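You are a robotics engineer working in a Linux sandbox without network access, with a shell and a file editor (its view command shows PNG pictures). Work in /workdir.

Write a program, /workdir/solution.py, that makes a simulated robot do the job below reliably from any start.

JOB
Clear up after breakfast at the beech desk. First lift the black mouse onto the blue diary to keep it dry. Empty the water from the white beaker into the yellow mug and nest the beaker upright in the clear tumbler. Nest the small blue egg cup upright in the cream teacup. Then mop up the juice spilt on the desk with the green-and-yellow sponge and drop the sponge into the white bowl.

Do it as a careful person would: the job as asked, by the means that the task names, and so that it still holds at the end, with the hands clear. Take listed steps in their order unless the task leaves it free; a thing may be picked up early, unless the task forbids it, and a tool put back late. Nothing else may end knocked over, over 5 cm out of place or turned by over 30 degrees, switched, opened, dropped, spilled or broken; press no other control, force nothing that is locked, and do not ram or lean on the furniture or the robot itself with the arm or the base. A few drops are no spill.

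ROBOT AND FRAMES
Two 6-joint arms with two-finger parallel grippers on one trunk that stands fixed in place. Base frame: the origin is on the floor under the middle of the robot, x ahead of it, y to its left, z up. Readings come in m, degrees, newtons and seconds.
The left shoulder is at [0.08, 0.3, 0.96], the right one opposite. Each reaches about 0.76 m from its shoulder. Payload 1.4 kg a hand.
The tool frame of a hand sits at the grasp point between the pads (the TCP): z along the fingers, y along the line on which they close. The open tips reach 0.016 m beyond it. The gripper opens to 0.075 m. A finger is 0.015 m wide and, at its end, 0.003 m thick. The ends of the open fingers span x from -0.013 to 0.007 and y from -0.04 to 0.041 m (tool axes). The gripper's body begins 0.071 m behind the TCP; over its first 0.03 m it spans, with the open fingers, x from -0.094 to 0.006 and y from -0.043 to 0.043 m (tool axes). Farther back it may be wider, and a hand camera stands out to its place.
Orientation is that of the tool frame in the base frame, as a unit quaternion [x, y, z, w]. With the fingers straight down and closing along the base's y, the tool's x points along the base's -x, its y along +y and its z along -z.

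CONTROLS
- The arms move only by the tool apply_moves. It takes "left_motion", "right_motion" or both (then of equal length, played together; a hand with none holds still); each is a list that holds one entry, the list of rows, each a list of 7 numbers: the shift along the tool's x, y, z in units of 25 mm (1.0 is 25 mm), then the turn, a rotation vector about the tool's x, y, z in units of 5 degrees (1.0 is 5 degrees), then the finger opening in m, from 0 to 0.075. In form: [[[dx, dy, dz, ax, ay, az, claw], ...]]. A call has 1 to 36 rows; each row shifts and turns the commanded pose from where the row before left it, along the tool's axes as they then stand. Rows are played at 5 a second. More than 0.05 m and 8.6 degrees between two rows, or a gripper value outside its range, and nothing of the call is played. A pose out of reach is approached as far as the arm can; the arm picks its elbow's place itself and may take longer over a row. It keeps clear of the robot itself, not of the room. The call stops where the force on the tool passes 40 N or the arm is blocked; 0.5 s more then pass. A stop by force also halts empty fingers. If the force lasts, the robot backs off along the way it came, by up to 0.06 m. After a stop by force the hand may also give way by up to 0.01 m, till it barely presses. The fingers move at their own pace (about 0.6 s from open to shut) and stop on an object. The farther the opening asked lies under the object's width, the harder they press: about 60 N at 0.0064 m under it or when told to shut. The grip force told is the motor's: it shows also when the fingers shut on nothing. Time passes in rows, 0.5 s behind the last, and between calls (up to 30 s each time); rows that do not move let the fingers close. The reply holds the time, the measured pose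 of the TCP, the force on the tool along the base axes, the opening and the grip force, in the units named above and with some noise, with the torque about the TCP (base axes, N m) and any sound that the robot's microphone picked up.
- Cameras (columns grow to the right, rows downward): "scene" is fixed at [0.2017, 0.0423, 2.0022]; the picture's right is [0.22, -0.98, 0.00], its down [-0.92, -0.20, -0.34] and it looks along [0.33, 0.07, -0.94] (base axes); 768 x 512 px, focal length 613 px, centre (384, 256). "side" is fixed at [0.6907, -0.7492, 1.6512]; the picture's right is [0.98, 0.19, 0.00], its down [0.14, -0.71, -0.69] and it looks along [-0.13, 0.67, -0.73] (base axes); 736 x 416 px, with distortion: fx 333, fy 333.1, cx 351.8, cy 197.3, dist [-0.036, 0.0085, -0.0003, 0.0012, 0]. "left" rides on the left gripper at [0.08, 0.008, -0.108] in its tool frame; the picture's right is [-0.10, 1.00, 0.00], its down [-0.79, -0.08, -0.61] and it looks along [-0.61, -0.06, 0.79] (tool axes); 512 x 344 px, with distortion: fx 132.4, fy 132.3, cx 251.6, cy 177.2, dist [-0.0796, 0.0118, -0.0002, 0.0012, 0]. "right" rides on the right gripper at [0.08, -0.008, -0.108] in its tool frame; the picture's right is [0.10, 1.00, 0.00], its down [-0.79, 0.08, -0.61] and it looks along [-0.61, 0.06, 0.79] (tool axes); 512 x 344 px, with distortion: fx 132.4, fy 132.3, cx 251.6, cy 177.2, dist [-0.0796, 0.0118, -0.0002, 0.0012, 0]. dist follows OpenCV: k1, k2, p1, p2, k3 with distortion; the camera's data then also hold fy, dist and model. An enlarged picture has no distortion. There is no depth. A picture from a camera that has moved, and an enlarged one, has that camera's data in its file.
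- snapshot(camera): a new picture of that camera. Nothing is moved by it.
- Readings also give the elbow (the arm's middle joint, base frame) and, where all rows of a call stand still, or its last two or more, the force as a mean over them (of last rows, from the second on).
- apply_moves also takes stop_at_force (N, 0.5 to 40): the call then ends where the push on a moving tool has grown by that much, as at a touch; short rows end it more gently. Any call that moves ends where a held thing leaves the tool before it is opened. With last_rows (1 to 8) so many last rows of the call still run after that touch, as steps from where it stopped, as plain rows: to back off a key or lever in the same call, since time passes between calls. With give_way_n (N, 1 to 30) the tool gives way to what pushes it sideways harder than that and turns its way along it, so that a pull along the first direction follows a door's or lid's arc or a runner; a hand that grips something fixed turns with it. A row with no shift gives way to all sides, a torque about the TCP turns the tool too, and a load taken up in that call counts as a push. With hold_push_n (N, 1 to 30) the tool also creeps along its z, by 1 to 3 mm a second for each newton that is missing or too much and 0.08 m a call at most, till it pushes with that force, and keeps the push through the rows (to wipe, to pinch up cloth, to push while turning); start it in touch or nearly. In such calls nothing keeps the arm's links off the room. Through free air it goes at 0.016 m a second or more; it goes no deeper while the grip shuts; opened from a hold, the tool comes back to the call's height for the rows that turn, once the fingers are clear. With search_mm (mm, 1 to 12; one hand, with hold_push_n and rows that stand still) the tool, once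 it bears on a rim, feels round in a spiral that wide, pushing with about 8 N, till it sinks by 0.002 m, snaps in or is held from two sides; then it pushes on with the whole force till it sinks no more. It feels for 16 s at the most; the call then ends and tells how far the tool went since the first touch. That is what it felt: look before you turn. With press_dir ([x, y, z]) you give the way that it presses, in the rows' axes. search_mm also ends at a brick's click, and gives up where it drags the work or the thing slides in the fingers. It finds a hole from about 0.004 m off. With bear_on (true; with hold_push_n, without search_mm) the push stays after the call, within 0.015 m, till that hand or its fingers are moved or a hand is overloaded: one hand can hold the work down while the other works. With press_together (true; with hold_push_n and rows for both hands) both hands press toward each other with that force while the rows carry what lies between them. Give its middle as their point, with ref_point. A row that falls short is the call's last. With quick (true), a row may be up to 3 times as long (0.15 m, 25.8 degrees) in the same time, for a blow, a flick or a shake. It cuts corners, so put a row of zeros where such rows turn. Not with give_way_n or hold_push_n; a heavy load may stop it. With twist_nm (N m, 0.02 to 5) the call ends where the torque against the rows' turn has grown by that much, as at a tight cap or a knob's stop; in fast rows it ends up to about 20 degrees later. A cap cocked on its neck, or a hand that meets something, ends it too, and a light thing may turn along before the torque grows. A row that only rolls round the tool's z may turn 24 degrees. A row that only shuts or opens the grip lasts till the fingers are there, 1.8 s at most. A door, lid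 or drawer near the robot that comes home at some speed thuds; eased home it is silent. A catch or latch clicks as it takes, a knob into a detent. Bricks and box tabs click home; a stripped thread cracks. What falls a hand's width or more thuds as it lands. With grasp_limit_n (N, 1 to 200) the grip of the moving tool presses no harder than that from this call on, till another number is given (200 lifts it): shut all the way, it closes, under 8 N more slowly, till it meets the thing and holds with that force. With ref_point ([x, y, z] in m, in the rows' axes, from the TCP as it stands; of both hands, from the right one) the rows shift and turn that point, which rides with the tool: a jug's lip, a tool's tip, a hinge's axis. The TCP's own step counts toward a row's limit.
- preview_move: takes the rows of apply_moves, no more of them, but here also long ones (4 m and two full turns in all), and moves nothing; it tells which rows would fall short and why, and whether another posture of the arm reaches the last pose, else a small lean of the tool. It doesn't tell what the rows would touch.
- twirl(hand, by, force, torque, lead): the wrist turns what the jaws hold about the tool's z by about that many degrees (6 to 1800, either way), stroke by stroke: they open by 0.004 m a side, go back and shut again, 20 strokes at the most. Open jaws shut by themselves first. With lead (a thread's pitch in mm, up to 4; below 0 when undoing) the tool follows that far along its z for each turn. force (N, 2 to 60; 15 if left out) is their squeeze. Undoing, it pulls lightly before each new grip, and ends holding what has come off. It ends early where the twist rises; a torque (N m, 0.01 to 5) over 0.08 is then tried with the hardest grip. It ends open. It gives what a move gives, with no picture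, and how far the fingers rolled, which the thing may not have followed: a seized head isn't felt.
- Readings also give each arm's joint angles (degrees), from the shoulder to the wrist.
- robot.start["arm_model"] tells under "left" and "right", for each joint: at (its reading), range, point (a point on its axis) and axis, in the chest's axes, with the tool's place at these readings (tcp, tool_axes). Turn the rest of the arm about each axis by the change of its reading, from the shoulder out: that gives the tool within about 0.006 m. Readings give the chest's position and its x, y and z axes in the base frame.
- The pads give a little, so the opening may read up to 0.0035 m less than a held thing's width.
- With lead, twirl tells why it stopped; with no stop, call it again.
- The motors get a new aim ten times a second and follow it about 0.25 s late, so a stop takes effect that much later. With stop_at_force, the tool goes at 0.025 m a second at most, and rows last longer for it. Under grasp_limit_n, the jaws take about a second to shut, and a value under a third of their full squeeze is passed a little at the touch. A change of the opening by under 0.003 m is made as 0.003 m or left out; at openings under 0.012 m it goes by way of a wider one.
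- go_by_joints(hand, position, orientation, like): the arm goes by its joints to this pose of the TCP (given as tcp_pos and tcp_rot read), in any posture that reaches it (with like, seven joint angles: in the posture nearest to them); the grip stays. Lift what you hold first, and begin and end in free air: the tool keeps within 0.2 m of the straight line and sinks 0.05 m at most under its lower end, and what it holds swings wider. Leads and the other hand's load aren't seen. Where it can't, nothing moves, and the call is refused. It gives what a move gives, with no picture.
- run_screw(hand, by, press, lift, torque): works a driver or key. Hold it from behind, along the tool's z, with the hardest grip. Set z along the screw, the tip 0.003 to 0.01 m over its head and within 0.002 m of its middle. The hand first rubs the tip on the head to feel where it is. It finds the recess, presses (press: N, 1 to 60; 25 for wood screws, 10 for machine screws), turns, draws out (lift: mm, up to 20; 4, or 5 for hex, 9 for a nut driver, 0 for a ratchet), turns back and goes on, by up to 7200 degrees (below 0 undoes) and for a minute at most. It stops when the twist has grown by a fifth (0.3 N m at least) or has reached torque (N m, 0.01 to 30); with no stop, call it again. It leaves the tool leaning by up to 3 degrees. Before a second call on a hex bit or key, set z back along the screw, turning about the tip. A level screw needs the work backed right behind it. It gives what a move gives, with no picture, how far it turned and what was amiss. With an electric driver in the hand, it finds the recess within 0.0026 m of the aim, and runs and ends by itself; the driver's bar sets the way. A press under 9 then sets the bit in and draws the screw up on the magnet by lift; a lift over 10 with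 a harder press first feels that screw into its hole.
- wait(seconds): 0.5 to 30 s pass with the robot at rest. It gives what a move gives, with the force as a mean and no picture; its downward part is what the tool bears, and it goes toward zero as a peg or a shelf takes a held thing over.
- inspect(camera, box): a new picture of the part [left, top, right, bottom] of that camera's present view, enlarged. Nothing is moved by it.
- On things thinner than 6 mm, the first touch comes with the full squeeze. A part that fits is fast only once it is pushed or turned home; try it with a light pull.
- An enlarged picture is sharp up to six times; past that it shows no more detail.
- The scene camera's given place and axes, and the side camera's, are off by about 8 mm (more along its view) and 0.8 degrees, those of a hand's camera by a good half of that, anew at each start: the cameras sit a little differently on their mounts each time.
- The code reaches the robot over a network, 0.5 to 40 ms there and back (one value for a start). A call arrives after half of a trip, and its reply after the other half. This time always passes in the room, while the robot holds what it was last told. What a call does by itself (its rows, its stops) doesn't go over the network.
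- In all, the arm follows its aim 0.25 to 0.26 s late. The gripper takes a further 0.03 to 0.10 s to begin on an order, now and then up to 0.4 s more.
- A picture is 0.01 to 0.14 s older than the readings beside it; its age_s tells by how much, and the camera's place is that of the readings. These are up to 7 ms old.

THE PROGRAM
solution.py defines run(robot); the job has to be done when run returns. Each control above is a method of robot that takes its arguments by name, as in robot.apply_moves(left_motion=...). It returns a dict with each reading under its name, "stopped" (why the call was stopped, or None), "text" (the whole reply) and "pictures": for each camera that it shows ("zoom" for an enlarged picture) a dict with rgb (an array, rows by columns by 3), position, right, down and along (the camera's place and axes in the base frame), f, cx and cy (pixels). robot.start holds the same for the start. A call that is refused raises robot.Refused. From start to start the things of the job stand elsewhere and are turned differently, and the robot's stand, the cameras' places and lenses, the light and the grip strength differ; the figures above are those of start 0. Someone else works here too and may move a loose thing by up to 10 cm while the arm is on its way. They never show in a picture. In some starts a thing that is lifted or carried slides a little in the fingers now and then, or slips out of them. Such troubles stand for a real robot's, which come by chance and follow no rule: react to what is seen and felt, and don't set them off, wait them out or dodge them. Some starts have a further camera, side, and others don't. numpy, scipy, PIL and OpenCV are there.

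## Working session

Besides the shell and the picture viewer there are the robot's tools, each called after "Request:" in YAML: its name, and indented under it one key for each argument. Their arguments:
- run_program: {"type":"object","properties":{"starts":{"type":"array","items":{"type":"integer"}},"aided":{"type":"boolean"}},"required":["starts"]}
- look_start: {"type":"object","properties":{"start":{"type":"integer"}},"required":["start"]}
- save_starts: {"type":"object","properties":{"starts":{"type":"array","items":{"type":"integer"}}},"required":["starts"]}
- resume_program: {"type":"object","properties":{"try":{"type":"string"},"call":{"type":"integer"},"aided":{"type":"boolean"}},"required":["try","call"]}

Start 0 reads:
time: 0.0
left_tcp_pos: [0.3982, 0.3028, 0.8854]
left_tcp_rot: [-0.001, 1.0, 0.003, 0.004]
left_contact_force: [0.2, 0.3, -0.5]
left_wrist_torque: [-0.01, 0.01, 0.01]
left_width: 0.0749
left_gripper_force: 0.0
left_joint angles: [-0.3, 26.6, 0.0, 93.2, 59.8, 90.3, -0.2]
left_elbow: [0.1979, 0.3011, 1.1958]
right_tcp_pos: [0.398, -0.2992, 0.8843]
right_tcp_rot: [-0.003, 1.0, 0.002, 0.003]
right_contact_force: [0.1, 0.5, 0.4]
right_wrist_torque: [0.0, 0.01, 0.0]
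right_width: 0.0749
right_gripper_force: 0.1
right_joint angles: [0.0, 26.7, 0.0, 93.3, 59.7, 89.7, -0.3]
right_elbow: [0.1989, -0.3, 1.1959]
chest position: [-0.0001, 0.0001, 0.9602]
chest axes: [[1.0, 0.0, 0.0], [0.0, 1.0, 0.0], [0.0, 0.0, 1.0]]
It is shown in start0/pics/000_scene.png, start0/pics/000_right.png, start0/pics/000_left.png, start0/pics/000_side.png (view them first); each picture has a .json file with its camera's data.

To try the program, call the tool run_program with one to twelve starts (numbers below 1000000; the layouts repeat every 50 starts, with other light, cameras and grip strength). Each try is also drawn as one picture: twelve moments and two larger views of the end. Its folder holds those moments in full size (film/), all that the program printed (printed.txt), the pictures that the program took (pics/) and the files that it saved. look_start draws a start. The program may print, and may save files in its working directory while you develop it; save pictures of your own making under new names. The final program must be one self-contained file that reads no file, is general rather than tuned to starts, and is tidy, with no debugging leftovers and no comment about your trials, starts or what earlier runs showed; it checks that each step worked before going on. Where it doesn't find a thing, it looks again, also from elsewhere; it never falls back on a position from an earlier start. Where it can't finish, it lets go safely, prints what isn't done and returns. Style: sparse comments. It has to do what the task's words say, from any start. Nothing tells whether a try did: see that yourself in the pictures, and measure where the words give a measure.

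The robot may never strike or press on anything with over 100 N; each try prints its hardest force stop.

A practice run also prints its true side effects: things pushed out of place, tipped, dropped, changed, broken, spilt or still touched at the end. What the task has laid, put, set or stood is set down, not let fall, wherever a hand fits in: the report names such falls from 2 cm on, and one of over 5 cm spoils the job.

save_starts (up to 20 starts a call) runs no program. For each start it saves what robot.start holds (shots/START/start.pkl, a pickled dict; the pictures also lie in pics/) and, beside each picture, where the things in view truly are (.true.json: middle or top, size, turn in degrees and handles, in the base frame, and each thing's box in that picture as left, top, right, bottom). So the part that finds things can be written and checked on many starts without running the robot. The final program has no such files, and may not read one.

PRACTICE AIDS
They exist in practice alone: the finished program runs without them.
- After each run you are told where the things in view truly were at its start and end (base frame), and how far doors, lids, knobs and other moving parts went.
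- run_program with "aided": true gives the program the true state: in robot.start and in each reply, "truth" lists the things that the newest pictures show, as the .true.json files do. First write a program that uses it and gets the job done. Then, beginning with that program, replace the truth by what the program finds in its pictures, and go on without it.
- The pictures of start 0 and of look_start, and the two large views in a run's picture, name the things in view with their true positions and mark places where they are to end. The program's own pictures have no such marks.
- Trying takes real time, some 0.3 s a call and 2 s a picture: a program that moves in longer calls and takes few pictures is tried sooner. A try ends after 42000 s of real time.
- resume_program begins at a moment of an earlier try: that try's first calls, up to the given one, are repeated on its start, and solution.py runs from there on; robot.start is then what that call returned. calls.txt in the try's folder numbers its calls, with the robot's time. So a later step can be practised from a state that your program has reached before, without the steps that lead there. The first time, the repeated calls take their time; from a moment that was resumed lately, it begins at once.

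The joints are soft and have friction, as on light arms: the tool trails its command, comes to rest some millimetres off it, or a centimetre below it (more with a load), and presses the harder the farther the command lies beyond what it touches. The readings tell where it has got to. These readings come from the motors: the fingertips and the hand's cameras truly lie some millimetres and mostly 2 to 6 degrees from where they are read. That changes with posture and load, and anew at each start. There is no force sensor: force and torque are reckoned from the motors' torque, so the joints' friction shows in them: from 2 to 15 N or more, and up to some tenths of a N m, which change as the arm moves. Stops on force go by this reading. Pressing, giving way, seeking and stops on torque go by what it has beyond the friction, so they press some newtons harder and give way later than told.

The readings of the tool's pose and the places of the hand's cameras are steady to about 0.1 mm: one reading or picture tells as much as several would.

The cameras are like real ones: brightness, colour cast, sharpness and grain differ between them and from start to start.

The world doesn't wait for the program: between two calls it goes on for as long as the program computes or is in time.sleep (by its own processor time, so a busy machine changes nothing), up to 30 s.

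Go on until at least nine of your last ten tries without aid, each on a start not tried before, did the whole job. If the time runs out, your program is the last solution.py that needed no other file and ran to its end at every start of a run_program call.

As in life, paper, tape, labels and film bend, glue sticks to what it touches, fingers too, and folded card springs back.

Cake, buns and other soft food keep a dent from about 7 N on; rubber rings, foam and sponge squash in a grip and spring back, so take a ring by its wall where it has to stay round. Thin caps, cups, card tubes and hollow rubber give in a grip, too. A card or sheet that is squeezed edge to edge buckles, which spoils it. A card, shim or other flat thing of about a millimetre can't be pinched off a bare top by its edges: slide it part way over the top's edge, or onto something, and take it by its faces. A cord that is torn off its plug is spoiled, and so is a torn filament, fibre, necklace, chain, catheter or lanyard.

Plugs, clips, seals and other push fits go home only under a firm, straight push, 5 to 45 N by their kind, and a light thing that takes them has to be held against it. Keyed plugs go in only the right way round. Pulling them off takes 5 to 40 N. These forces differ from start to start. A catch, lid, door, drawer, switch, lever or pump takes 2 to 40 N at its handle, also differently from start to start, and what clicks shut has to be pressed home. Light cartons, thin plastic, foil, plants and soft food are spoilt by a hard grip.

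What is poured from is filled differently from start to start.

```bash
cd /workdir; ls -laR . | head -50; for f in start0/pics/*.json; do echo $f; cat $f; echo; done; nproc; free -g; python3 -V; pip list 2>/dev/null
```

```text
.:
total 16
drwxr-xr-x  4 agent agent 4096 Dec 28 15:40 .
drwxr-xr-x 22 root  root  4096 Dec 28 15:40 ..
drwxr-xr-x  2 agent agent 4096 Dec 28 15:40 pics
drwxr-xr-x  3 agent agent 4096 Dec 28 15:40 start0

./pics:
total 8
drwxr-xr-x 2 agent agent 4096 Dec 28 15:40 .
drwxr-xr-x 4 agent agent 4096 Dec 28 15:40 ..

./start0:
total 12
drwxr-xr-x 3 agent agent 4096 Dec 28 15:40 .
drwxr-xr-x 4 agent agent 4096 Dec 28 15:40 ..
drwxr-xr-x 2 agent agent 4096 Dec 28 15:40 pics

./start0/pics:
total 1508
drwxr-xr-x 2 agent agent   4096 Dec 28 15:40 .
drwxr-xr-x 3 agent agent   4096 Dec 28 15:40 ..
-rw-r--r-- 1 agent agent    276 Jan  1  1970 000_left.json
-rw-r--r-- 1 agent agent 264930 Jan  1  1970 000_left.png
-rw-r--r-- 1 agent agent    278 Jan  1  1970 000_right.json
-rw-r--r-- 1 agent agent 262016 Jan  1  1970 000_right.png
-rw-r--r-- 1 agent agent    198 Jan  1  1970 000_scene.json
-rw-r--r-- 1 agent agent 543542 Jan  1  1970 000_scene.png
-rw-r--r-- 1 agent agent    276 Jan  1  1970 000_side.json
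-rw-r--r-- 1 agent agent 444539 Jan  1  1970 000_side.png
start0/pics/000_left.json
{"position": [0.3181, 0.3096, 0.993], "right": [0.0949, 0.9954, 0.0061], "down": [0.7843, -0.0785, 0.6154], "along": [0.613, -0.0536, -0.7882], "f": 132.4, "cx": 251.6, "cy": 177.2, "fy": 132.3, "dist": [-0.0796, 0.0118, -0.0002, 0.0012, 0], "model": "radial", "age_s": 0.047}
start0/pics/000_right.json
{"position": [0.3187, -0.3076, 0.9923], "right": [-0.1026, 0.9947, 0.0066], "down": [0.7849, 0.0769, 0.6148], "along": [0.6111, 0.0682, -0.7887], "f": 132.4, "cx": 251.6, "cy": 177.2, "fy": 132.3, "dist": [-0.0796, 0.0118, -0.0002, 0.0012, 0], "model": "radial", "age_s": 0.022}
start0/pics/000_scene.json
{"position": [0.2017, 0.0423, 2.0022], "right": [0.2162, -0.9763, 0.0], "down": [-0.9198, -0.2037, -0.3353], "along": [0.3274, 0.0725, -0.9421], "f": 613.4, "cx": 384.0, "cy": 256.0, "age_s": 0.112}
start0/pics/000_side.json
{"position": [0.6907, -0.7492, 1.6512], "right": [0.9809, 0.1948, 0.0], "down": [0.1414, -0.7123, -0.6875], "along": [-0.1339, 0.6743, -0.7262], "f": 333.0, "cx": 351.8, "cy": 197.3, "fy": 333.1, "dist": [-0.036, 0.0085, -0.0003, 0.0012, 0], "model": "radial", "age_s": 0.079}
2
               total        used        free      shared  buff/cache   available
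Mem:               3           0           3           0           0           3
Swap:              0           0           0
Python 3.13.15
```

View /workdir/start0/pics/000_scene.png

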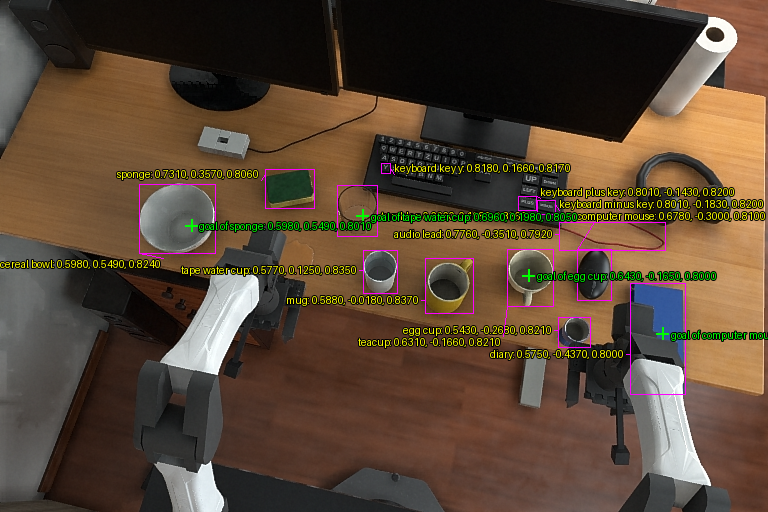

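View /workdir/start0/pics/000_side.png

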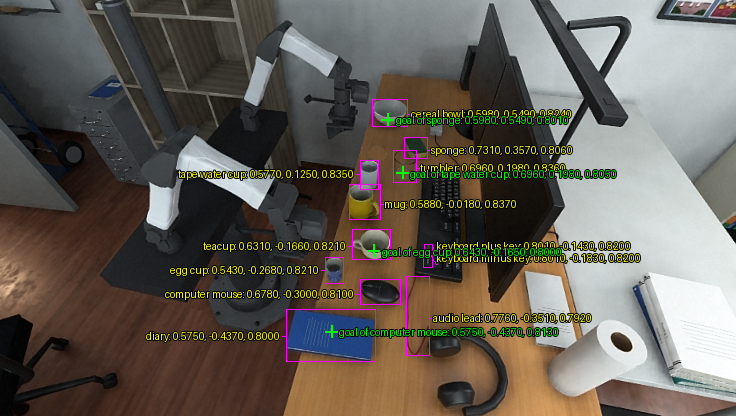

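View /workdir/start0/pics/000_left.png

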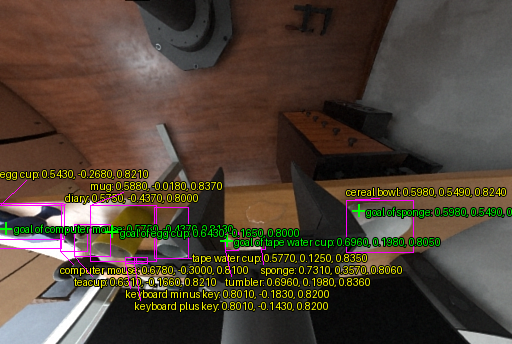

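View /workdir/start0/pics/000_right.png

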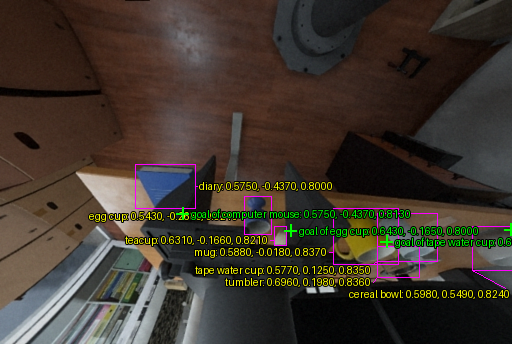

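Request:
save_starts:
  starts: [0,1,2,3,4,5,6,7,8,9,10,11,12,13,14,15,16,17,18,19]

```text
shots/0: start.pkl, pics/000_scene.true.json, pics/000_right.true.json, pics/000_left.true.json, pics/000_side.true.json
shots/1: start.pkl, pics/000_scene.true.json, pics/000_right.true.json, pics/000_left.true.json, pics/000_side.true.json
shots/2: start.pkl, pics/000_scene.true.json, pics/000_right.true.json, pics/000_left.true.json, pics/000_side.true.json
shots/3: start.pkl, pics/000_scene.true.json, pics/000_right.true.json, pics/000_left.true.json, pics/000_side.true.json
shots/4: start.pkl, pics/000_scene.true.json, pics/000_right.true.json, pics/000_left.true.json, pics/000_side.true.json
shots/5: start.pkl, pics/000_scene.true.json, pics/000_right.true.json, pics/000_left.true.json, pics/000_side.true.json
shots/6: start.pkl, pics/000_scene.true.json, pics/000_right.true.json, pics/000_left.true.json, pics/000_side.true.json
shots/7: start.pkl, pics/000_scene.true.json, pics/000_right.true.json, pics/000_left.true.json, pics/000_side.true.json
shots/8: start.pkl, pics/000_scene.true.json, pics/000_right.true.json, pics/000_left.true.json, pics/000_side.true.json
shots/9: start.pkl, pics/000_scene.true.json, pics/000_right.true.json, pics/000_left.true.json, pics/000_side.true.json
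shots/10: start.pkl, pics/000_scene.true.json, pics/000_right.true.json, pics/000_left.true.json, pics/000_side.true.json
shots/11: start.pkl, pics/000_scene.true.json, pics/000_right.true.json, pics/000_left.true.json, pics/000_side.true.json
shots/12: start.pkl, pics/000_scene.true.json, pics/000_right.true.json, pics/000_left.true.json, pics/000_side.true.json
shots/13: start.pkl, pics/000_scene.true.json, pics/000_right.true.json, pics/000_left.true.json, pics/000_side.true.json
shots/14: start.pkl, pics/000_scene.true.json, pics/000_right.true.json, pics/000_left.true.json, pics/000_side.true.json
shots/15: start.pkl, pics/000_scene.true.json, pics/000_right.true.json, pics/000_left.true.json, pics/000_side.true.json
shots/16: start.pkl, pics/000_scene.true.json, pics/000_right.true.json, pics/000_left.true.json, pics/000_side.true.json
shots/17: start.pkl, pics/000_scene.true.json, pics/000_right.true.json, pics/000_left.true.json, pics/000_side.true.json
shots/18: start.pkl, pics/000_scene.true.json, pics/000_right.true.json, pics/000_left.true.json, pics/000_side.true.json
shots/19: start.pkl, pics/000_scene.true.json, pics/000_right.true.json, pics/000_left.true.json, pics/000_side.true.json
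```

```bash
cd /workdir; ls -R . | head -60; python3 -c "
import cv2, scipy, numpy, PIL; print(cv2.__version__, scipy.__version__, numpy.__version__, PIL.__version__)"; python3 -c "import matplotlib" ; python3 -c "import sklearn"; python3 -c "import torch"; which gcc g++ cc
```

```text
.:
pics
shots
start0

./pics:

./shots:
0
1
10
11
12
13
14
15
16
17
18
19
2
3
4
5
6
7
8
9

./shots/0:
pics
start.pkl

./shots/0/pics:
000_left.json
000_left.png
000_left.true.json
000_right.json
000_right.png
000_right.true.json
000_scene.json
000_scene.png
000_scene.true.json
000_side.json
000_side.png
000_side.true.json

./shots/1:
pics
start.pkl

./shots/1/pics:
000_left.json
000_left.png
000_left.true.json
000_right.json
000_right.png
000_right.true.json
000_scene.json
000_scene.png
4.12.0 1.16.1 2.3.5 12.3.0Traceback (most recent call last):
  File "<string>", line 1, in <module>
    import matplotlib
ModuleNotFoundError: No module named 'matplotlib'
Traceback (most recent call last):
  File "<string>", line 1, in <module>
    import sklearn
ModuleNotFoundError: No module named 'sklearn'
Traceback (most recent call last):
  File "<string>", line 1, in <module>
    import torch
ModuleNotFoundError: No module named 'torch'
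which: no gcc in (/usr/local/sbin:/usr/local/bin:/usr/sbin:/usr/bin:/sbin:/bin)
which: no g++ in (/usr/local/sbin:/usr/local/bin:/usr/sbin:/usr/bin:/sbin:/bin)
which: no cc in (/usr/local/sbin:/usr/local/bin:/usr/sbin:/usr/bin:/sbin:/bin)
```

```bash
cd /workdir; cat shots/0/pics/000_scene.true.json; echo; python3 -c "
import pickle
d=pickle.load(open('shots/0/start.pkl','rb'))
for k,v in d.items():
    if k=='pictures':
        for c,p in v.items(): print(c,{a:(b if a!='rgb' else b.shape) for a,b in p.items()})
    else: print(k,v)
"
```

```text
{"time_s": 0.0, "things": [{"name": "computer mouse", "centre": [0.678, -0.3, 0.81], "size": [0.066, 0.112, 0.04], "yaw": 85.0, "tilt": 0, "foot_top_z": [0.79, 0.83], "box": [577, 249, 611, 300]}, {"name": "diary", "centre": [0.575, -0.437, 0.8], "size": [0.02, 0.1, 0.21], "yaw": 2.0, "tilt": 90, "foot_top_z": [0.79, 0.81], "box": [630, 283, 685, 394]}, {"name": "tape water cup", "centre": [0.577, 0.125, 0.835], "size": [0.064, 0.062, 0.09], "yaw": -91.0, "tilt": 0, "foot_top_z": [0.79, 0.88], "box": [363, 250, 397, 293]}, {"name": "mug", "centre": [0.588, -0.018, 0.837], "size": [0.116, 0.078, 0.095], "yaw": -29.0, "tilt": 0, "foot_top_z": [0.79, 0.885], "handles": [[0.634, -0.044, 0.845]], "box": [425, 258, 473, 313]}, {"name": "tumbler", "centre": [0.696, 0.198, 0.836], "size": [0.08, 0.078, 0.092], "yaw": -40.0, "tilt": 0, "foot_top_z": [0.79, 0.882], "box": [337, 185, 377, 236]}, {"name": "egg cup", "centre": [0.543, -0.268, 0.821], "size": [0.05, 0.05, 0.062], "yaw": 97.0, "tilt": 0, "foot_top_z": [0.79, 0.852], "box": [558, 317, 590, 347]}, {"name": "teacup", "centre": [0.631, -0.166, 0.821], "size": [0.112, 0.086, 0.062], "yaw": -174.0, "tilt": 0, "foot_top_z": [0.79, 0.852], "handles": [[0.579, -0.172, 0.83]], "box":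 [507, 249, 553, 306]}, {"name": "sponge", "centre": [0.731, 0.357, 0.806], "corners": [[0.777, 0.328, 0.793], [0.74, 0.41, 0.793], [0.685, 0.386, 0.793], [0.722, 0.304, 0.807]], "top_z": 0.822, "box": [265, 169, 314, 208]}, {"name": "cereal bowl", "centre": [0.598, 0.549, 0.824], "size": [0.15, 0.148, 0.068], "yaw": -69.0, "tilt": 0, "foot_top_z": [0.79, 0.858], "box": [139, 184, 215, 253]}, {"name": "audio lead", "centre": [0.776, -0.351, 0.792], "corners": [[0.79, -0.441, 0.792], [0.775, -0.214, 0.792], [0.775, -0.214, 0.792], [0.779, -0.439, 0.792]], "top_z": 0.794, "box": [559, 222, 665, 250]}, {"name": "keyboard minus key", "centre": [0.801, -0.183, 0.82], "handles": [[0.801, -0.183, 0.825]], "moves": "slides", "axis": [0.0, -0.01, -1.0], "now": -0.0, "shut_open": [0.0, 0.002], "box": [537, 200, 555, 214]}, {"name": "keyboard plus key", "centre": [0.801, -0.143, 0.82], "handles": [[0.801, -0.143, 0.824]], "moves": "slides", "axis": [0.0, -0.01, -1.0], "now": -0.0, "shut_open": [0.0, 0.002], "box": [518, 196, 536, 210]}, {"name": "keyboard key y", "centre": [0.818, 0.166, 0.817], "handles": [[0.818, 0.166, 0.822]], "moves": "slides", "axis": [0.0, -0.01, -1.0], "now": -0.0, "shut_open": [0.0, 0.002], "box": [381, 163, 390, 173]}]}
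stopped None
text time: 0.0
left_tcp_pos: [0.3982, 0.3028, 0.8854]
left_tcp_rot: [-0.001, 1.0, 0.003, 0.004]
left_contact_force: [0.2, 0.3, -0.5]
left_wrist_torque: [-0.01, 0.01, 0.01]
left_width: 0.0749
left_gripper_force: 0.0
left_joint angles: [-0.3, 26.6, 0.0, 93.2, 59.8, 90.3, -0.2]
left_elbow: [0.1979, 0.3011, 1.1958]
right_tcp_pos: [0.398, -0.2992, 0.8843]
right_tcp_rot: [-0.003, 1.0, 0.002, 0.003]
right_contact_force: [0.1, 0.5, 0.4]
right_wrist_torque: [0.0, 0.01, 0.0]
right_width: 0.0749
right_gripper_force: 0.1
right_joint angles: [0.0, 26.7, 0.0, 93.3, 59.7, 89.7, -0.3]
right_elbow: [0.1989, -0.3, 1.1959]
chest position: [-0.0001, 0.0001, 0.9602]
chest axes: [[1.0, 0.0, 0.0], [0.0, 1.0, 0.0], [0.0, 0.0, 1.0]]
time 0.0
left_tcp_pos [0.3982, 0.3028, 0.8854]
left_tcp_rot [-0.001, 1.0, 0.003, 0.004]
left_contact_force [0.2, 0.3, -0.5]
left_wrist_torque [-0.01, 0.01, 0.01]
left_width 0.0749
left_gripper_force 0.0
left_joint angles [-0.3, 26.6, 0.0, 93.2, 59.8, 90.3, -0.2]
left_elbow [0.1979, 0.3011, 1.1958]
right_tcp_pos [0.398, -0.2992, 0.8843]
right_tcp_rot [-0.003, 1.0, 0.002, 0.003]
right_contact_force [0.1, 0.5, 0.4]
right_wrist_torque [0.0, 0.01, 0.0]
right_width 0.0749
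right_gripper_force 0.1
right_joint angles [0.0, 26.7, 0.0, 93.3, 59.7, 89.7, -0.3]
right_elbow [0.1989, -0.3, 1.1959]
chest position [-0.0001, 0.0001, 0.9602]
chest axes [[1.0, 0.0, 0.0], [0.0, 1.0, 0.0], [0.0, 0.0, 1.0]]
scene {'position': array([0.2017, 0.0423, 2.0022]), 'right': array([ 0.2162, -0.9763,  0.    ]), 'down': array([-0.9198, -0.2037, -0.3353]), 'along': array([ 0.3274,  0.0725, -0.9421]), 'f': 613.4, 'cx': 384.0, 'cy': 256.0, 'age_s': 0.112, 'rgb': (512, 768, 3)}
right {'position': array([ 0.3187, -0.3076,  0.9923]), 'right': array([-0.1026,  0.9947,  0.0066]), 'down': array([0.7849, 0.0769, 0.6148]), 'along': array([ 0.6111,  0.0682, -0.7887]), 'f': 132.4, 'cx': 251.6, 'cy': 177.2, 'fy': 132.3, 'dist': array([-0.0796,  0.0118, -0.0002,  0.0012,  0.    ]), 'model': 'radial', 'age_s': 0.022, 'rgb': (344, 512, 3)}
left {'position': array([0.3181, 0.3096, 0.993 ]), 'right': array([0.0949, 0.9954, 0.0061]), 'down': array([ 0.7843, -0.0785,  0.6154]), 'along': array([ 0.613 , -0.0536, -0.7882]), 'f': 132.4, 'cx': 251.6, 'cy': 177.2, 'fy': 132.3, 'dist': array([-0.0796,  0.0118, -0.0002,  0.0012,  0.    ]), 'model': 'radial', 'age_s': 0.047, 'rgb': (344, 512, 3)}
side {'position': array([ 0.6907, -0.7492,  1.6512]), 'right': array([0.9809, 0.1948, 0.    ]), 'down': array([ 0.1414, -0.7123, -0.6875]), 'along': array([-0.1339,  0.6743, -0.7262]), 'f': 333.0, 'cx': 351.8, 'cy': 197.3, 'fy': 333.1, 'dist': array([-0.036 ,  0.0085, -0.0003,  0.0012,  0.    ]), 'model': 'radial', 'age_s': 0.079, 'rgb': (416, 736, 3)}
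arm_model {'left': {'at': [-0.31, 26.64, 0.0, 93.25, 59.75, 90.29, -0.18], 'range': [[-148.0, 173.0], [-88.0, 118.0], [0.0, 0.0], [2.0, 175.0], [-88.0, 88.0], [2.0, 178.0], [-118.0, 118.0]], 'point': [[0.06, 0.3, -0.0409], [0.08, 0.3001, 0.0], [0.08, 0.3001, 0.0], [0.1984, 0.3007, 0.236], [0.4407, 0.302, 0.1659], [0.4806, 0.3023, 0.0922], [0.4414, 0.3022, 0.0566]], 'axis': [[0.0, 0.0, -1.0], [-0.0054, 1.0, 0.0], [0.0, 0.0, 0.0], [-0.0054, 1.0, 0.0], [-0.0054, 1.0, 0.0], [1.0, 0.0054, 0.0064], [-0.0064, -0.0051, 1.0]], 'slides': [False, False, False, False, False, False, False], 'tcp': [0.3982, 0.3028, -0.0746], 'tool_axes': [[-1.0, -0.0022, -0.0064], [-0.0022, 1.0, 0.0051], [0.0064, 0.0051, -1.0]]}, 'right': {'at': [0.01, 26.74, 0.0, 93.33, 59.66, 89.66, -0.25], 'range': [[-148.0, 173.0], [-88.0, 118.0], [0.0, 0.0], [2.0, 175.0], [-88.0, 88.0], [2.0, 178.0], [-118.0, 118.0]], 'point': [[0.06, -0.3, -0.0409], [0.08, -0.3, 0.0], [0.08, -0.3, 0.0], [0.1988, -0.3, 0.2358], [0.4409, -0.2999, 0.1649], [0.4807, -0.2999, 0.0911], [0.4414, -0.2997, 0.0556]], 'axis': [[0.0, 0.0, 1.0], [-0.0002, 1.0, 0.0], [0.0, 0.0, 0.0], [-0.0002, 1.0, 0.0], [-0.0002, 1.0, 0.0], [-1.0, -0.0002, -0.0046], [0.0046, 0.0059, -1.0]], 'slides': [False, False, False, False, False, False, False], 'tcp': [0.398, -0.2992, -0.0756], 'tool_axes': [[-1.0, -0.0046, -0.0046], [-0.0046, 1.0, 0.0059], [0.0046, 0.0059, -1.0]]}}
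```

View /workdir/shots/0/pics/000_scene.png

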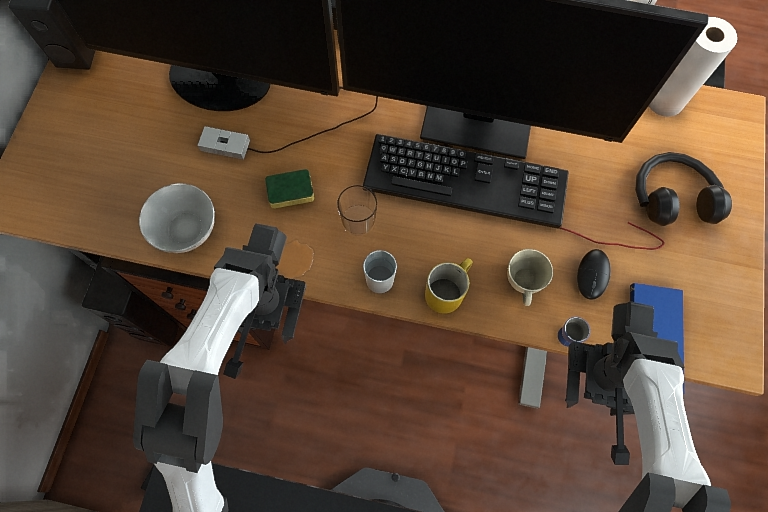

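Request:
save_starts:
  starts: [20,21,22,23,24,25,26,27,28,29,30,31,32,33,34,35,36,37,38,39]

```text
shots/20: start.pkl, pics/000_scene.true.json, pics/000_right.true.json, pics/000_left.true.json, pics/000_side.true.json
shots/21: start.pkl, pics/000_scene.true.json, pics/000_right.true.json, pics/000_left.true.json, pics/000_side.true.json
shots/22: start.pkl, pics/000_scene.true.json, pics/000_right.true.json, pics/000_left.true.json, pics/000_side.true.json
shots/23: start.pkl, pics/000_scene.true.json, pics/000_right.true.json, pics/000_left.true.json, pics/000_side.true.json
shots/24: start.pkl, pics/000_scene.true.json, pics/000_right.true.json, pics/000_left.true.json, pics/000_side.true.json
shots/25: start.pkl, pics/000_scene.true.json, pics/000_right.true.json, pics/000_left.true.json, pics/000_side.true.json
shots/26: start.pkl, pics/000_scene.true.json, pics/000_right.true.json, pics/000_left.true.json, pics/000_side.true.json
shots/27: start.pkl, pics/000_scene.true.json, pics/000_right.true.json, pics/000_left.true.json, pics/000_side.true.json
shots/28: start.pkl, pics/000_scene.true.json, pics/000_right.true.json, pics/000_left.true.json, pics/000_side.true.json
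shots/29: start.pkl, pics/000_scene.true.json, pics/000_right.true.json, pics/000_left.true.json, pics/000_side.true.json
shots/30: start.pkl, pics/000_scene.true.json, pics/000_right.true.json, pics/000_left.true.json, pics/000_side.true.json
shots/31: start.pkl, pics/000_scene.true.json, pics/000_right.true.json, pics/000_left.true.json, pics/000_side.true.json
shots/32: start.pkl, pics/000_scene.true.json, pics/000_right.true.json, pics/000_left.true.json, pics/000_side.true.json
shots/33: start.pkl, pics/000_scene.true.json, pics/000_right.true.json, pics/000_left.true.json, pics/000_side.true.json
shots/34: start.pkl, pics/000_scene.true.json, pics/000_right.true.json, pics/000_left.true.json, pics/000_side.true.json
shots/35: start.pkl, pics/000_scene.true.json, pics/000_right.true.json, pics/000_left.true.json, pics/000_side.true.json
shots/36: start.pkl, pics/000_scene.true.json, pics/000_right.true.json, pics/000_left.true.json, pics/000_side.true.json
shots/37: start.pkl, pics/000_scene.true.json, pics/000_right.true.json, pics/000_left.true.json, pics/000_side.true.json
shots/38: start.pkl, pics/000_scene.true.json, pics/000_right.true.json, pics/000_left.true.json, pics/000_side.true.json
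shots/39: start.pkl, pics/000_scene.true.json, pics/000_right.true.json, pics/000_left.true.json, pics/000_side.true.json
```

```bash
cd /workdir; mkdir -p tools view; cat > tools/mont.py <<'E'
import sys, cv2, numpy as np
def mont(ims, cols, scale=1.0, labels=None):
    ims=[cv2.resize(i,None,fx=scale,fy=scale,interpolation=cv2.INTER_AREA if scale<1 else cv2.INTER_CUBIC) if scale!=1 else i.copy() for i in ims]
    h=max(i.shape[0] for i in ims); w=max(i.shape[1] for i in ims)
    rows=(len(ims)+cols-1)//cols
    M=np.zeros((rows*h,cols*w,3),np.uint8)
    for k,i in enumerate(ims):
        if i.ndim==2: i=cv2.cvtColor(i,cv2.COLOR_GRAY2BGR)
        M[k//cols*h:k//cols*h+i.shape[0],k%cols*w:k%cols*w+i.shape[1]]=i
        if labels: cv2.putText(M,str(labels[k]),(k%cols*w+4,k//cols*h+16),0,0.5,(0,255,255),1)
    return M
if __name__=='__main__':
    out=sys.argv[1]; cols=int(sys.argv[2]); sc=float(sys.argv[3]); fs=sys.argv[4:]
    cv2.imwrite(out,mont([cv2.imread(f) for f in fs],cols,sc,['/'.join(f.split('/')[-3:]).replace('pics/','') for f in fs]))
E
python3 tools/mont.py view/a.png 2 1 shots/{1,2,3,4,5,6}/pics/000_scene.png
python3 tools/mont.py view/b.png 2 1 shots/{7,8,9,10,11,12}/pics/000_scene.png
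python3 - <<'E'
import json,pickle,collections,numpy as np
D=collections.defaultdict(list)
for s in range(40):
    seen={}
    for c in ['scene','side','left','right']:
        try: t=json.load(open(f'shots/{s}/pics/000_{c}.true.json'))
        except: continue
        for th in t['things']: seen.setdefault(th['name'],th)
    for n,th in seen.items(): D[n].append((s,th))
for n,l in D.items():
    print('==',n,len(l))
    c=np.array([t['centre'] for s,t in l]); print(' centre',c.min(0),c.max(0))
    if 'size' in l[0][1]:
        c=np.array([t['size'] for s,t in l]); print(' size',c.min(0),c.max(0))
        c=np.array([t['yaw'] for s,t in l]); print(' yaw',c.min(0),c.max(0))
        c=np.array([t['foot_top_z'] for s,t in l]); print(' z',c.min(0),c.max(0))
for s in range(40):
    d=pickle.load(open(f'shots/{s}/start.pkl','rb'))
    p=d['pictures']['scene']
    print(s,list(d['pictures']),p['position'],p['along'],p['f'],p['rgb'].shape,p.get('dist'),d['chest position'],d['left_tcp_pos'],d['pictures']['left']['f'],d['pictures']['left']['rgb'].shape)
E
```

```text
== computer mouse 40
 centre [ 0.528 -0.404  0.81 ] [ 0.708 -0.187  0.81 ]
 size [0.066 0.112 0.04 ] [0.066 0.112 0.04 ]
 yaw -176.0 179.0
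 z [0.79 0.83] [0.79 0.83]
== diary 40
 centre [ 0.525 -0.537  0.8  ] [ 0.575 -0.387  0.8  ]
 size [0.02 0.1  0.21] [0.02 0.1  0.21]
 yaw 2.0 2.0
 z [0.79 0.81] [0.79 0.81]
== tape water cup 40
 centre [ 0.531 -0.049  0.835] [0.715 0.203 0.835]
 size [0.064 0.062 0.09 ] [0.064 0.062 0.09 ]
 yaw -160.0 178.0
 z [0.79 0.88] [0.79 0.88]
== mug 40
 centre [ 0.5   -0.079  0.837] [0.695 0.113 0.837]
 size [0.116 0.078 0.095] [0.116 0.078 0.095]
 yaw -179.0 177.0
 z [0.79  0.885] [0.79  0.885]
== tumbler 40
 centre [0.496 0.045 0.836] [0.696 0.278 0.836]
 size [0.08  0.078 0.092] [0.08  0.078 0.092]
 yaw -179.0 135.0
 z [0.79  0.882] [0.79  0.882]
== egg cup 40
 centre [ 0.482 -0.393  0.821] [ 0.674 -0.111  0.821]
 size [0.05  0.05  0.062] [0.05  0.05  0.062]
 yaw -168.0 176.0
 z [0.79  0.852] [0.79  0.852]
== teacup 40
 centre [ 0.501 -0.254  0.821] [ 0.676 -0.033  0.821]
 size [0.112 0.086 0.062] [0.112 0.086 0.062]
 yaw -179.0 174.0
 z [0.79  0.852] [0.79  0.852]
== sponge 40
 centre [0.633 0.22  0.806] [0.765 0.444 0.806]
== cereal bowl 40
 centre [0.522 0.432 0.824] [0.679 0.647 0.824]
 size [0.15  0.148 0.068] [0.15  0.148 0.068]
 yaw -167.0 178.0
 z [0.79  0.858] [0.79  0.858]
== audio lead 38
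 centre [ 0.726 -0.401  0.792] [ 0.776 -0.301  0.792]
== keyboard minus key 35
 centre [ 0.751 -0.233  0.82 ] [ 0.801 -0.133  0.82 ]
== keyboard plus key 22
 centre [ 0.751 -0.193  0.82 ] [ 0.801 -0.143  0.82 ]
== keyboard key y 35
 centre [0.768 0.066 0.817] [0.818 0.216 0.817]
== keyboard space key 23
 centre [0.743 0.032 0.818] [0.793 0.132 0.818]
== keyboard key x 26
 centre [0.768 0.096 0.817] [0.818 0.196 0.817]
== keyboard key c 17
 centre [0.768 0.077 0.818] [0.818 0.177 0.818]
== keyboard key v 14
 centre [0.768 0.107 0.818] [0.818 0.157 0.818]
== keyboard right key 18
 centre [ 0.779 -0.233  0.82 ] [ 0.829 -0.183  0.82 ]
== keyboard left key 8
 centre [ 0.779 -0.193  0.82 ] [ 0.829 -0.143  0.82 ]
== memory stick dock 8
 centre [0.76  0.43  0.802] [0.76  0.48  0.802]
 size [0.1   0.05  0.024] [0.1   0.05  0.024]
 yaw -90.0 -90.0
 z [0.79  0.814] [0.79  0.814]
== amplifier 4
 centre [0.634 0.54  0.696] [0.634 0.59  0.696]
 size [0.3   0.272 0.062] [0.3   0.272 0.062]
 yaw -90.0 -90.0
 z [0.665 0.727] [0.665 0.727]
== keyboard key a 4
 centre [0.791 0.123 0.817] [0.791 0.173 0.817]
== desk pedestal first drawer 1
 centre [0.619 0.522 0.579] [0.619 0.522 0.579]
== keyboard down key 1
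 centre [ 0.807 -0.233  0.82 ] [ 0.807 -0.233  0.82 ]
0 ['scene', 'right', 'left', 'side'] [0.2017 0.0423 2.0022] [ 0.3274  0.0725 -0.9421] 613.4 (512, 768, 3) None [-0.0001, 0.0001, 0.9602] [0.3982, 0.3028, 0.8854] 132.4 (344, 512, 3)
1 ['scene', 'right', 'left', 'side'] [0.6519 0.2531 2.0307] [-0.0692 -0.0337 -0.997 ] 599.2 (512, 768, 3) None [0.0, 0.0, 0.9601] [0.3977, 0.2979, 0.885] 132.4 (344, 512, 3)
2 ['scene', 'right', 'left', 'side'] [ 0.4975 -0.0573  2.013 ] [ 0.0442  0.135  -0.9899] 436.4 (512, 768, 3) None [0.0001, 0.0, 0.9602] [0.3985, 0.2975, 0.8854] 132.4 (344, 512, 3)
3 ['scene', 'right', 'left', 'side'] [0.7014 0.2451 1.9674] [-0.2345 -0.1645 -0.9581] 642.0 (512, 768, 3) None [0.0001, -0.0001, 0.9601] [0.3981, 0.3013, 0.886] 132.4 (344, 512, 3)
4 ['scene', 'right', 'left', 'side'] [0.7938 0.0793 2.0497] [-0.2345  0.0051 -0.9721] 608.3 (512, 768, 3) None [0.0, -0.0, 0.9599] [0.3992, 0.2995, 0.8888] 132.4 (344, 512, 3)
5 ['scene', 'right', 'left', 'side'] [0.5905 0.3184 2.0149] [-0.1147 -0.1413 -0.9833] 533.4 (512, 768, 3) None [0.0, 0.0, 0.96] [0.3968, 0.2996, 0.8848] 132.4 (344, 512, 3)
6 ['scene', 'right', 'left', 'side'] [0.4963 0.2007 2.0549] [ 0.005  -0.0865 -0.9962] 410.3 (512, 768, 3) None [-0.0, -0.0003, 0.96] [0.3973, 0.2996, 0.8851] 132.4 (344, 512, 3)
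7 ['scene', 'right', 'left', 'side'] [0.589  0.1703 2.0458] [-0.1355 -0.0391 -0.99  ] 638.7 (512, 768, 3) None [0.0, 0.0, 0.9602] [0.3955, 0.3, 0.8857] 132.4 (344, 512, 3)
8 ['scene', 'right', 'left', 'side'] [ 0.6316 -0.2094  1.9833] [-0.0904  0.2621 -0.9608] 407.0 (512, 768, 3) None [0.0001, -0.0001, 0.9601] [0.3991, 0.3014, 0.8849] 132.4 (344, 512, 3)
9 ['scene', 'right', 'left', 'side'] [ 0.5789 -0.0381  2.0608] [-0.0524  0.0593 -0.9969] 437.1 (512, 768, 3) None [0.0, 0.0001, 0.96] [0.398, 0.2985, 0.8857] 132.4 (344, 512, 3)
10 ['scene', 'right', 'left', 'side'] [ 0.5626 -0.298   1.9894] [-0.0357  0.2611 -0.9646] 393.9 (512, 768, 3) None [-0.0001, 0.0, 0.96] [0.3989, 0.3002, 0.885] 132.4 (344, 512, 3)
11 ['scene', 'right', 'left', 'side'] [0.641  0.1216 2.0611] [-0.1504 -0.0354 -0.988 ] 604.8 (512, 768, 3) None [0.0002, 0.0001, 0.9601] [0.3976, 0.297, 0.8848] 132.4 (344, 512, 3)
12 ['scene', 'right', 'left', 'side'] [ 0.5559 -0.3568  1.9861] [-0.0386  0.3169 -0.9477] 387.0 (512, 768, 3) None [-0.0001, 0.0, 0.9601] [0.3991, 0.3005, 0.8846] 132.4 (344, 512, 3)
13 ['scene', 'right', 'left', 'side'] [0.3844 0.4075 2.0048] [ 0.1095 -0.217  -0.97  ] 460.5 (512, 768, 3) None [-0.0001, 0.0002, 0.9602] [0.3957, 0.2997, 0.8878] 132.4 (344, 512, 3)
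14 ['scene', 'right', 'left', 'side'] [0.8041 0.2763 2.0249] [-0.2585 -0.0973 -0.9611] 647.1 (512, 768, 3) None [0.0001, 0.0, 0.96] [0.3942, 0.2971, 0.8894] 132.4 (344, 512, 3)
15 ['scene', 'right', 'left', 'side'] [ 0.6893 -0.0511  2.037 ] [-0.126   0.1054 -0.9864] 471.0 (512, 768, 3) None [-0.0, -0.0001, 0.9599] [0.397, 0.2991, 0.8858] 132.4 (344, 512, 3)
16 ['scene', 'right', 'left', 'side'] [ 0.7152 -0.0515  2.0236] [-0.168   0.1181 -0.9787] 513.1 (512, 768, 3) None [-0.0001, -0.0001, 0.96] [0.3976, 0.3024, 0.8861] 132.4 (344, 512, 3)
17 ['scene', 'right', 'left', 'side'] [ 8.478e-01 -6.000e-04  2.026e+00] [-0.2678  0.159  -0.9503] 508.2 (512, 768, 3) None [0.0001, 0.0001, 0.9598] [0.3976, 0.2972, 0.8853] 132.4 (344, 512, 3)
18 ['scene', 'right', 'left', 'side'] [0.6126 0.3171 1.9871] [-0.1644 -0.191  -0.9677] 547.9 (512, 768, 3) None [-0.0, -0.0002, 0.9601] [0.3984, 0.3006, 0.8852] 132.4 (344, 512, 3)
19 ['scene', 'right', 'left', 'side'] [0.6317 0.2384 2.0647] [-0.1157 -0.055  -0.9918] 642.0 (512, 768, 3) None [-0.0, 0.0001, 0.96] [0.3994, 0.3005, 0.8857] 132.4 (344, 512, 3)
20 ['scene', 'right', 'left', 'side'] [ 0.7231 -0.1539  2.0342] [-0.1732  0.194  -0.9656] 428.5 (512, 768, 3) None [0.0002, -0.0001, 0.9598] [0.3988, 0.3012, 0.885] 132.4 (344, 512, 3)
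21 ['scene', 'right', 'left', 'side'] [ 0.6761 -0.3077  1.9461] [-0.1624  0.2957 -0.9414] 407.2 (512, 768, 3) None [0.0001, 0.0, 0.9601] [0.3972, 0.2991, 0.8849] 132.4 (344, 512, 3)
22 ['scene', 'right', 'left', 'side'] [0.8921 0.1915 1.9844] [-0.3284 -0.0862 -0.9406] 626.3 (512, 768, 3) None [0.0, 0.0, 0.9601] [0.398, 0.2992, 0.8849] 132.4 (344, 512, 3)
23 ['scene', 'right', 'left', 'side'] [0.853  0.3942 1.9504] [-0.2986 -0.2291 -0.9265] 541.3 (512, 768, 3) None [-0.0002, -0.0, 0.9599] [0.3964, 0.2972, 0.885] 132.4 (344, 512, 3)
24 ['scene', 'right', 'left', 'side'] [0.6801 0.333  2.039 ] [-0.1551 -0.1199 -0.9806] 557.5 (512, 768, 3) None [-0.0002, -0.0, 0.9599] [0.3972, 0.3026, 0.8853] 132.4 (344, 512, 3)
25 ['scene', 'right', 'left', 'side'] [0.7175 0.2953 2.0385] [-0.2373 -0.139  -0.9614] 622.3 (512, 768, 3) None [0.0002, 0.0001, 0.96] [0.3996, 0.3006, 0.8862] 132.4 (344, 512, 3)
26 ['scene', 'right', 'left', 'side'] [ 0.758  -0.2207  1.9941] [-0.2217  0.2556 -0.941 ] 423.4 (512, 768, 3) None [0.0, -0.0, 0.96] [0.3972, 0.2998, 0.886] 132.4 (344, 512, 3)
27 ['scene', 'right', 'left', 'side'] [0.6604 0.2188 2.0216] [-0.1442 -0.0714 -0.987 ] 664.4 (512, 768, 3) None [0.0001, 0.0, 0.9599] [0.3973, 0.3007, 0.8848] 132.4 (344, 512, 3)
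28 ['scene', 'right', 'left', 'side'] [0.7715 0.3474 1.9495] [-0.2598 -0.2084 -0.9429] 595.5 (512, 768, 3) None [0.0001, 0.0, 0.9598] [0.3972, 0.3012, 0.8857] 132.4 (344, 512, 3)
29 ['scene', 'right', 'left', 'side'] [0.664  0.4695 1.9865] [-0.1762 -0.2616 -0.949 ] 491.8 (512, 768, 3) None [-0.0001, -0.0001, 0.9602] [0.398, 0.2976, 0.8859] 132.4 (344, 512, 3)
30 ['scene', 'right', 'left', 'side'] [0.6792 0.3289 1.9971] [-0.2041 -0.1899 -0.9604] 575.0 (512, 768, 3) None [0.0001, 0.0001, 0.9599] [0.3982, 0.2998, 0.8865] 132.4 (344, 512, 3)
31 ['scene', 'right', 'left', 'side'] [0.52   0.5023 1.9791] [-0.0329 -0.2965 -0.9545] 450.8 (512, 768, 3) None [-0.0001, -0.0001, 0.96] [0.3973, 0.3013, 0.8855] 132.4 (344, 512, 3)
32 ['scene', 'right', 'left', 'side'] [ 0.6577 -0.1564  1.9762] [-0.1427  0.2178 -0.9655] 420.7 (512, 768, 3) None [-0.0001, 0.0001, 0.96] [0.3968, 0.3008, 0.8862] 132.4 (344, 512, 3)
33 ['scene', 'right', 'left', 'side'] [ 0.7887 -0.0786  2.0165] [-0.2366  0.1812 -0.9546] 477.0 (512, 768, 3) None [-0.0001, 0.0002, 0.96] [0.3935, 0.2974, 0.8935] 132.4 (344, 512, 3)
34 ['scene', 'right', 'left', 'side'] [0.7966 0.3215 2.0428] [-0.2518 -0.1547 -0.9553] 570.6 (512, 768, 3) None [0.0, -0.0, 0.9601] [0.3988, 0.2981, 0.8866] 132.4 (344, 512, 3)
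35 ['scene', 'right', 'left', 'side'] [ 0.6523 -0.2245  1.9843] [-0.1017  0.2822 -0.954 ] 400.7 (512, 768, 3) None [0.0, -0.0002, 0.9599] [0.3959, 0.298, 0.8871] 132.4 (344, 512, 3)
36 ['scene', 'right', 'left', 'side'] [ 0.4882 -0.1316  2.0214] [-0.0041  0.1402 -0.9901] 405.3 (512, 768, 3) None [-0.0001, 0.0001, 0.96] [0.3968, 0.298, 0.8854] 132.4 (344, 512, 3)
37 ['scene', 'right', 'left', 'side'] [0.7342 0.1192 2.0536] [-0.2248  0.0237 -0.9741] 608.7 (512, 768, 3) None [-0.0, -0.0, 0.9601] [0.3959, 0.3, 0.8858] 132.4 (344, 512, 3)
38 ['scene', 'right', 'left', 'side'] [ 0.7747 -0.1977  1.9964] [-0.2331  0.2326 -0.9442] 451.4 (512, 768, 3) None [-0.0, 0.0, 0.9601] [0.398, 0.2999, 0.8864] 132.4 (344, 512, 3)
39 ['scene', 'right', 'left', 'side'] [ 0.8202 -0.2502  1.9942] [-0.2481  0.2515 -0.9355] 420.4 (512, 768, 3) None [0.0, 0.0001, 0.9601] [0.4002, 0.3, 0.8857] 132.4 (344, 512, 3)
```

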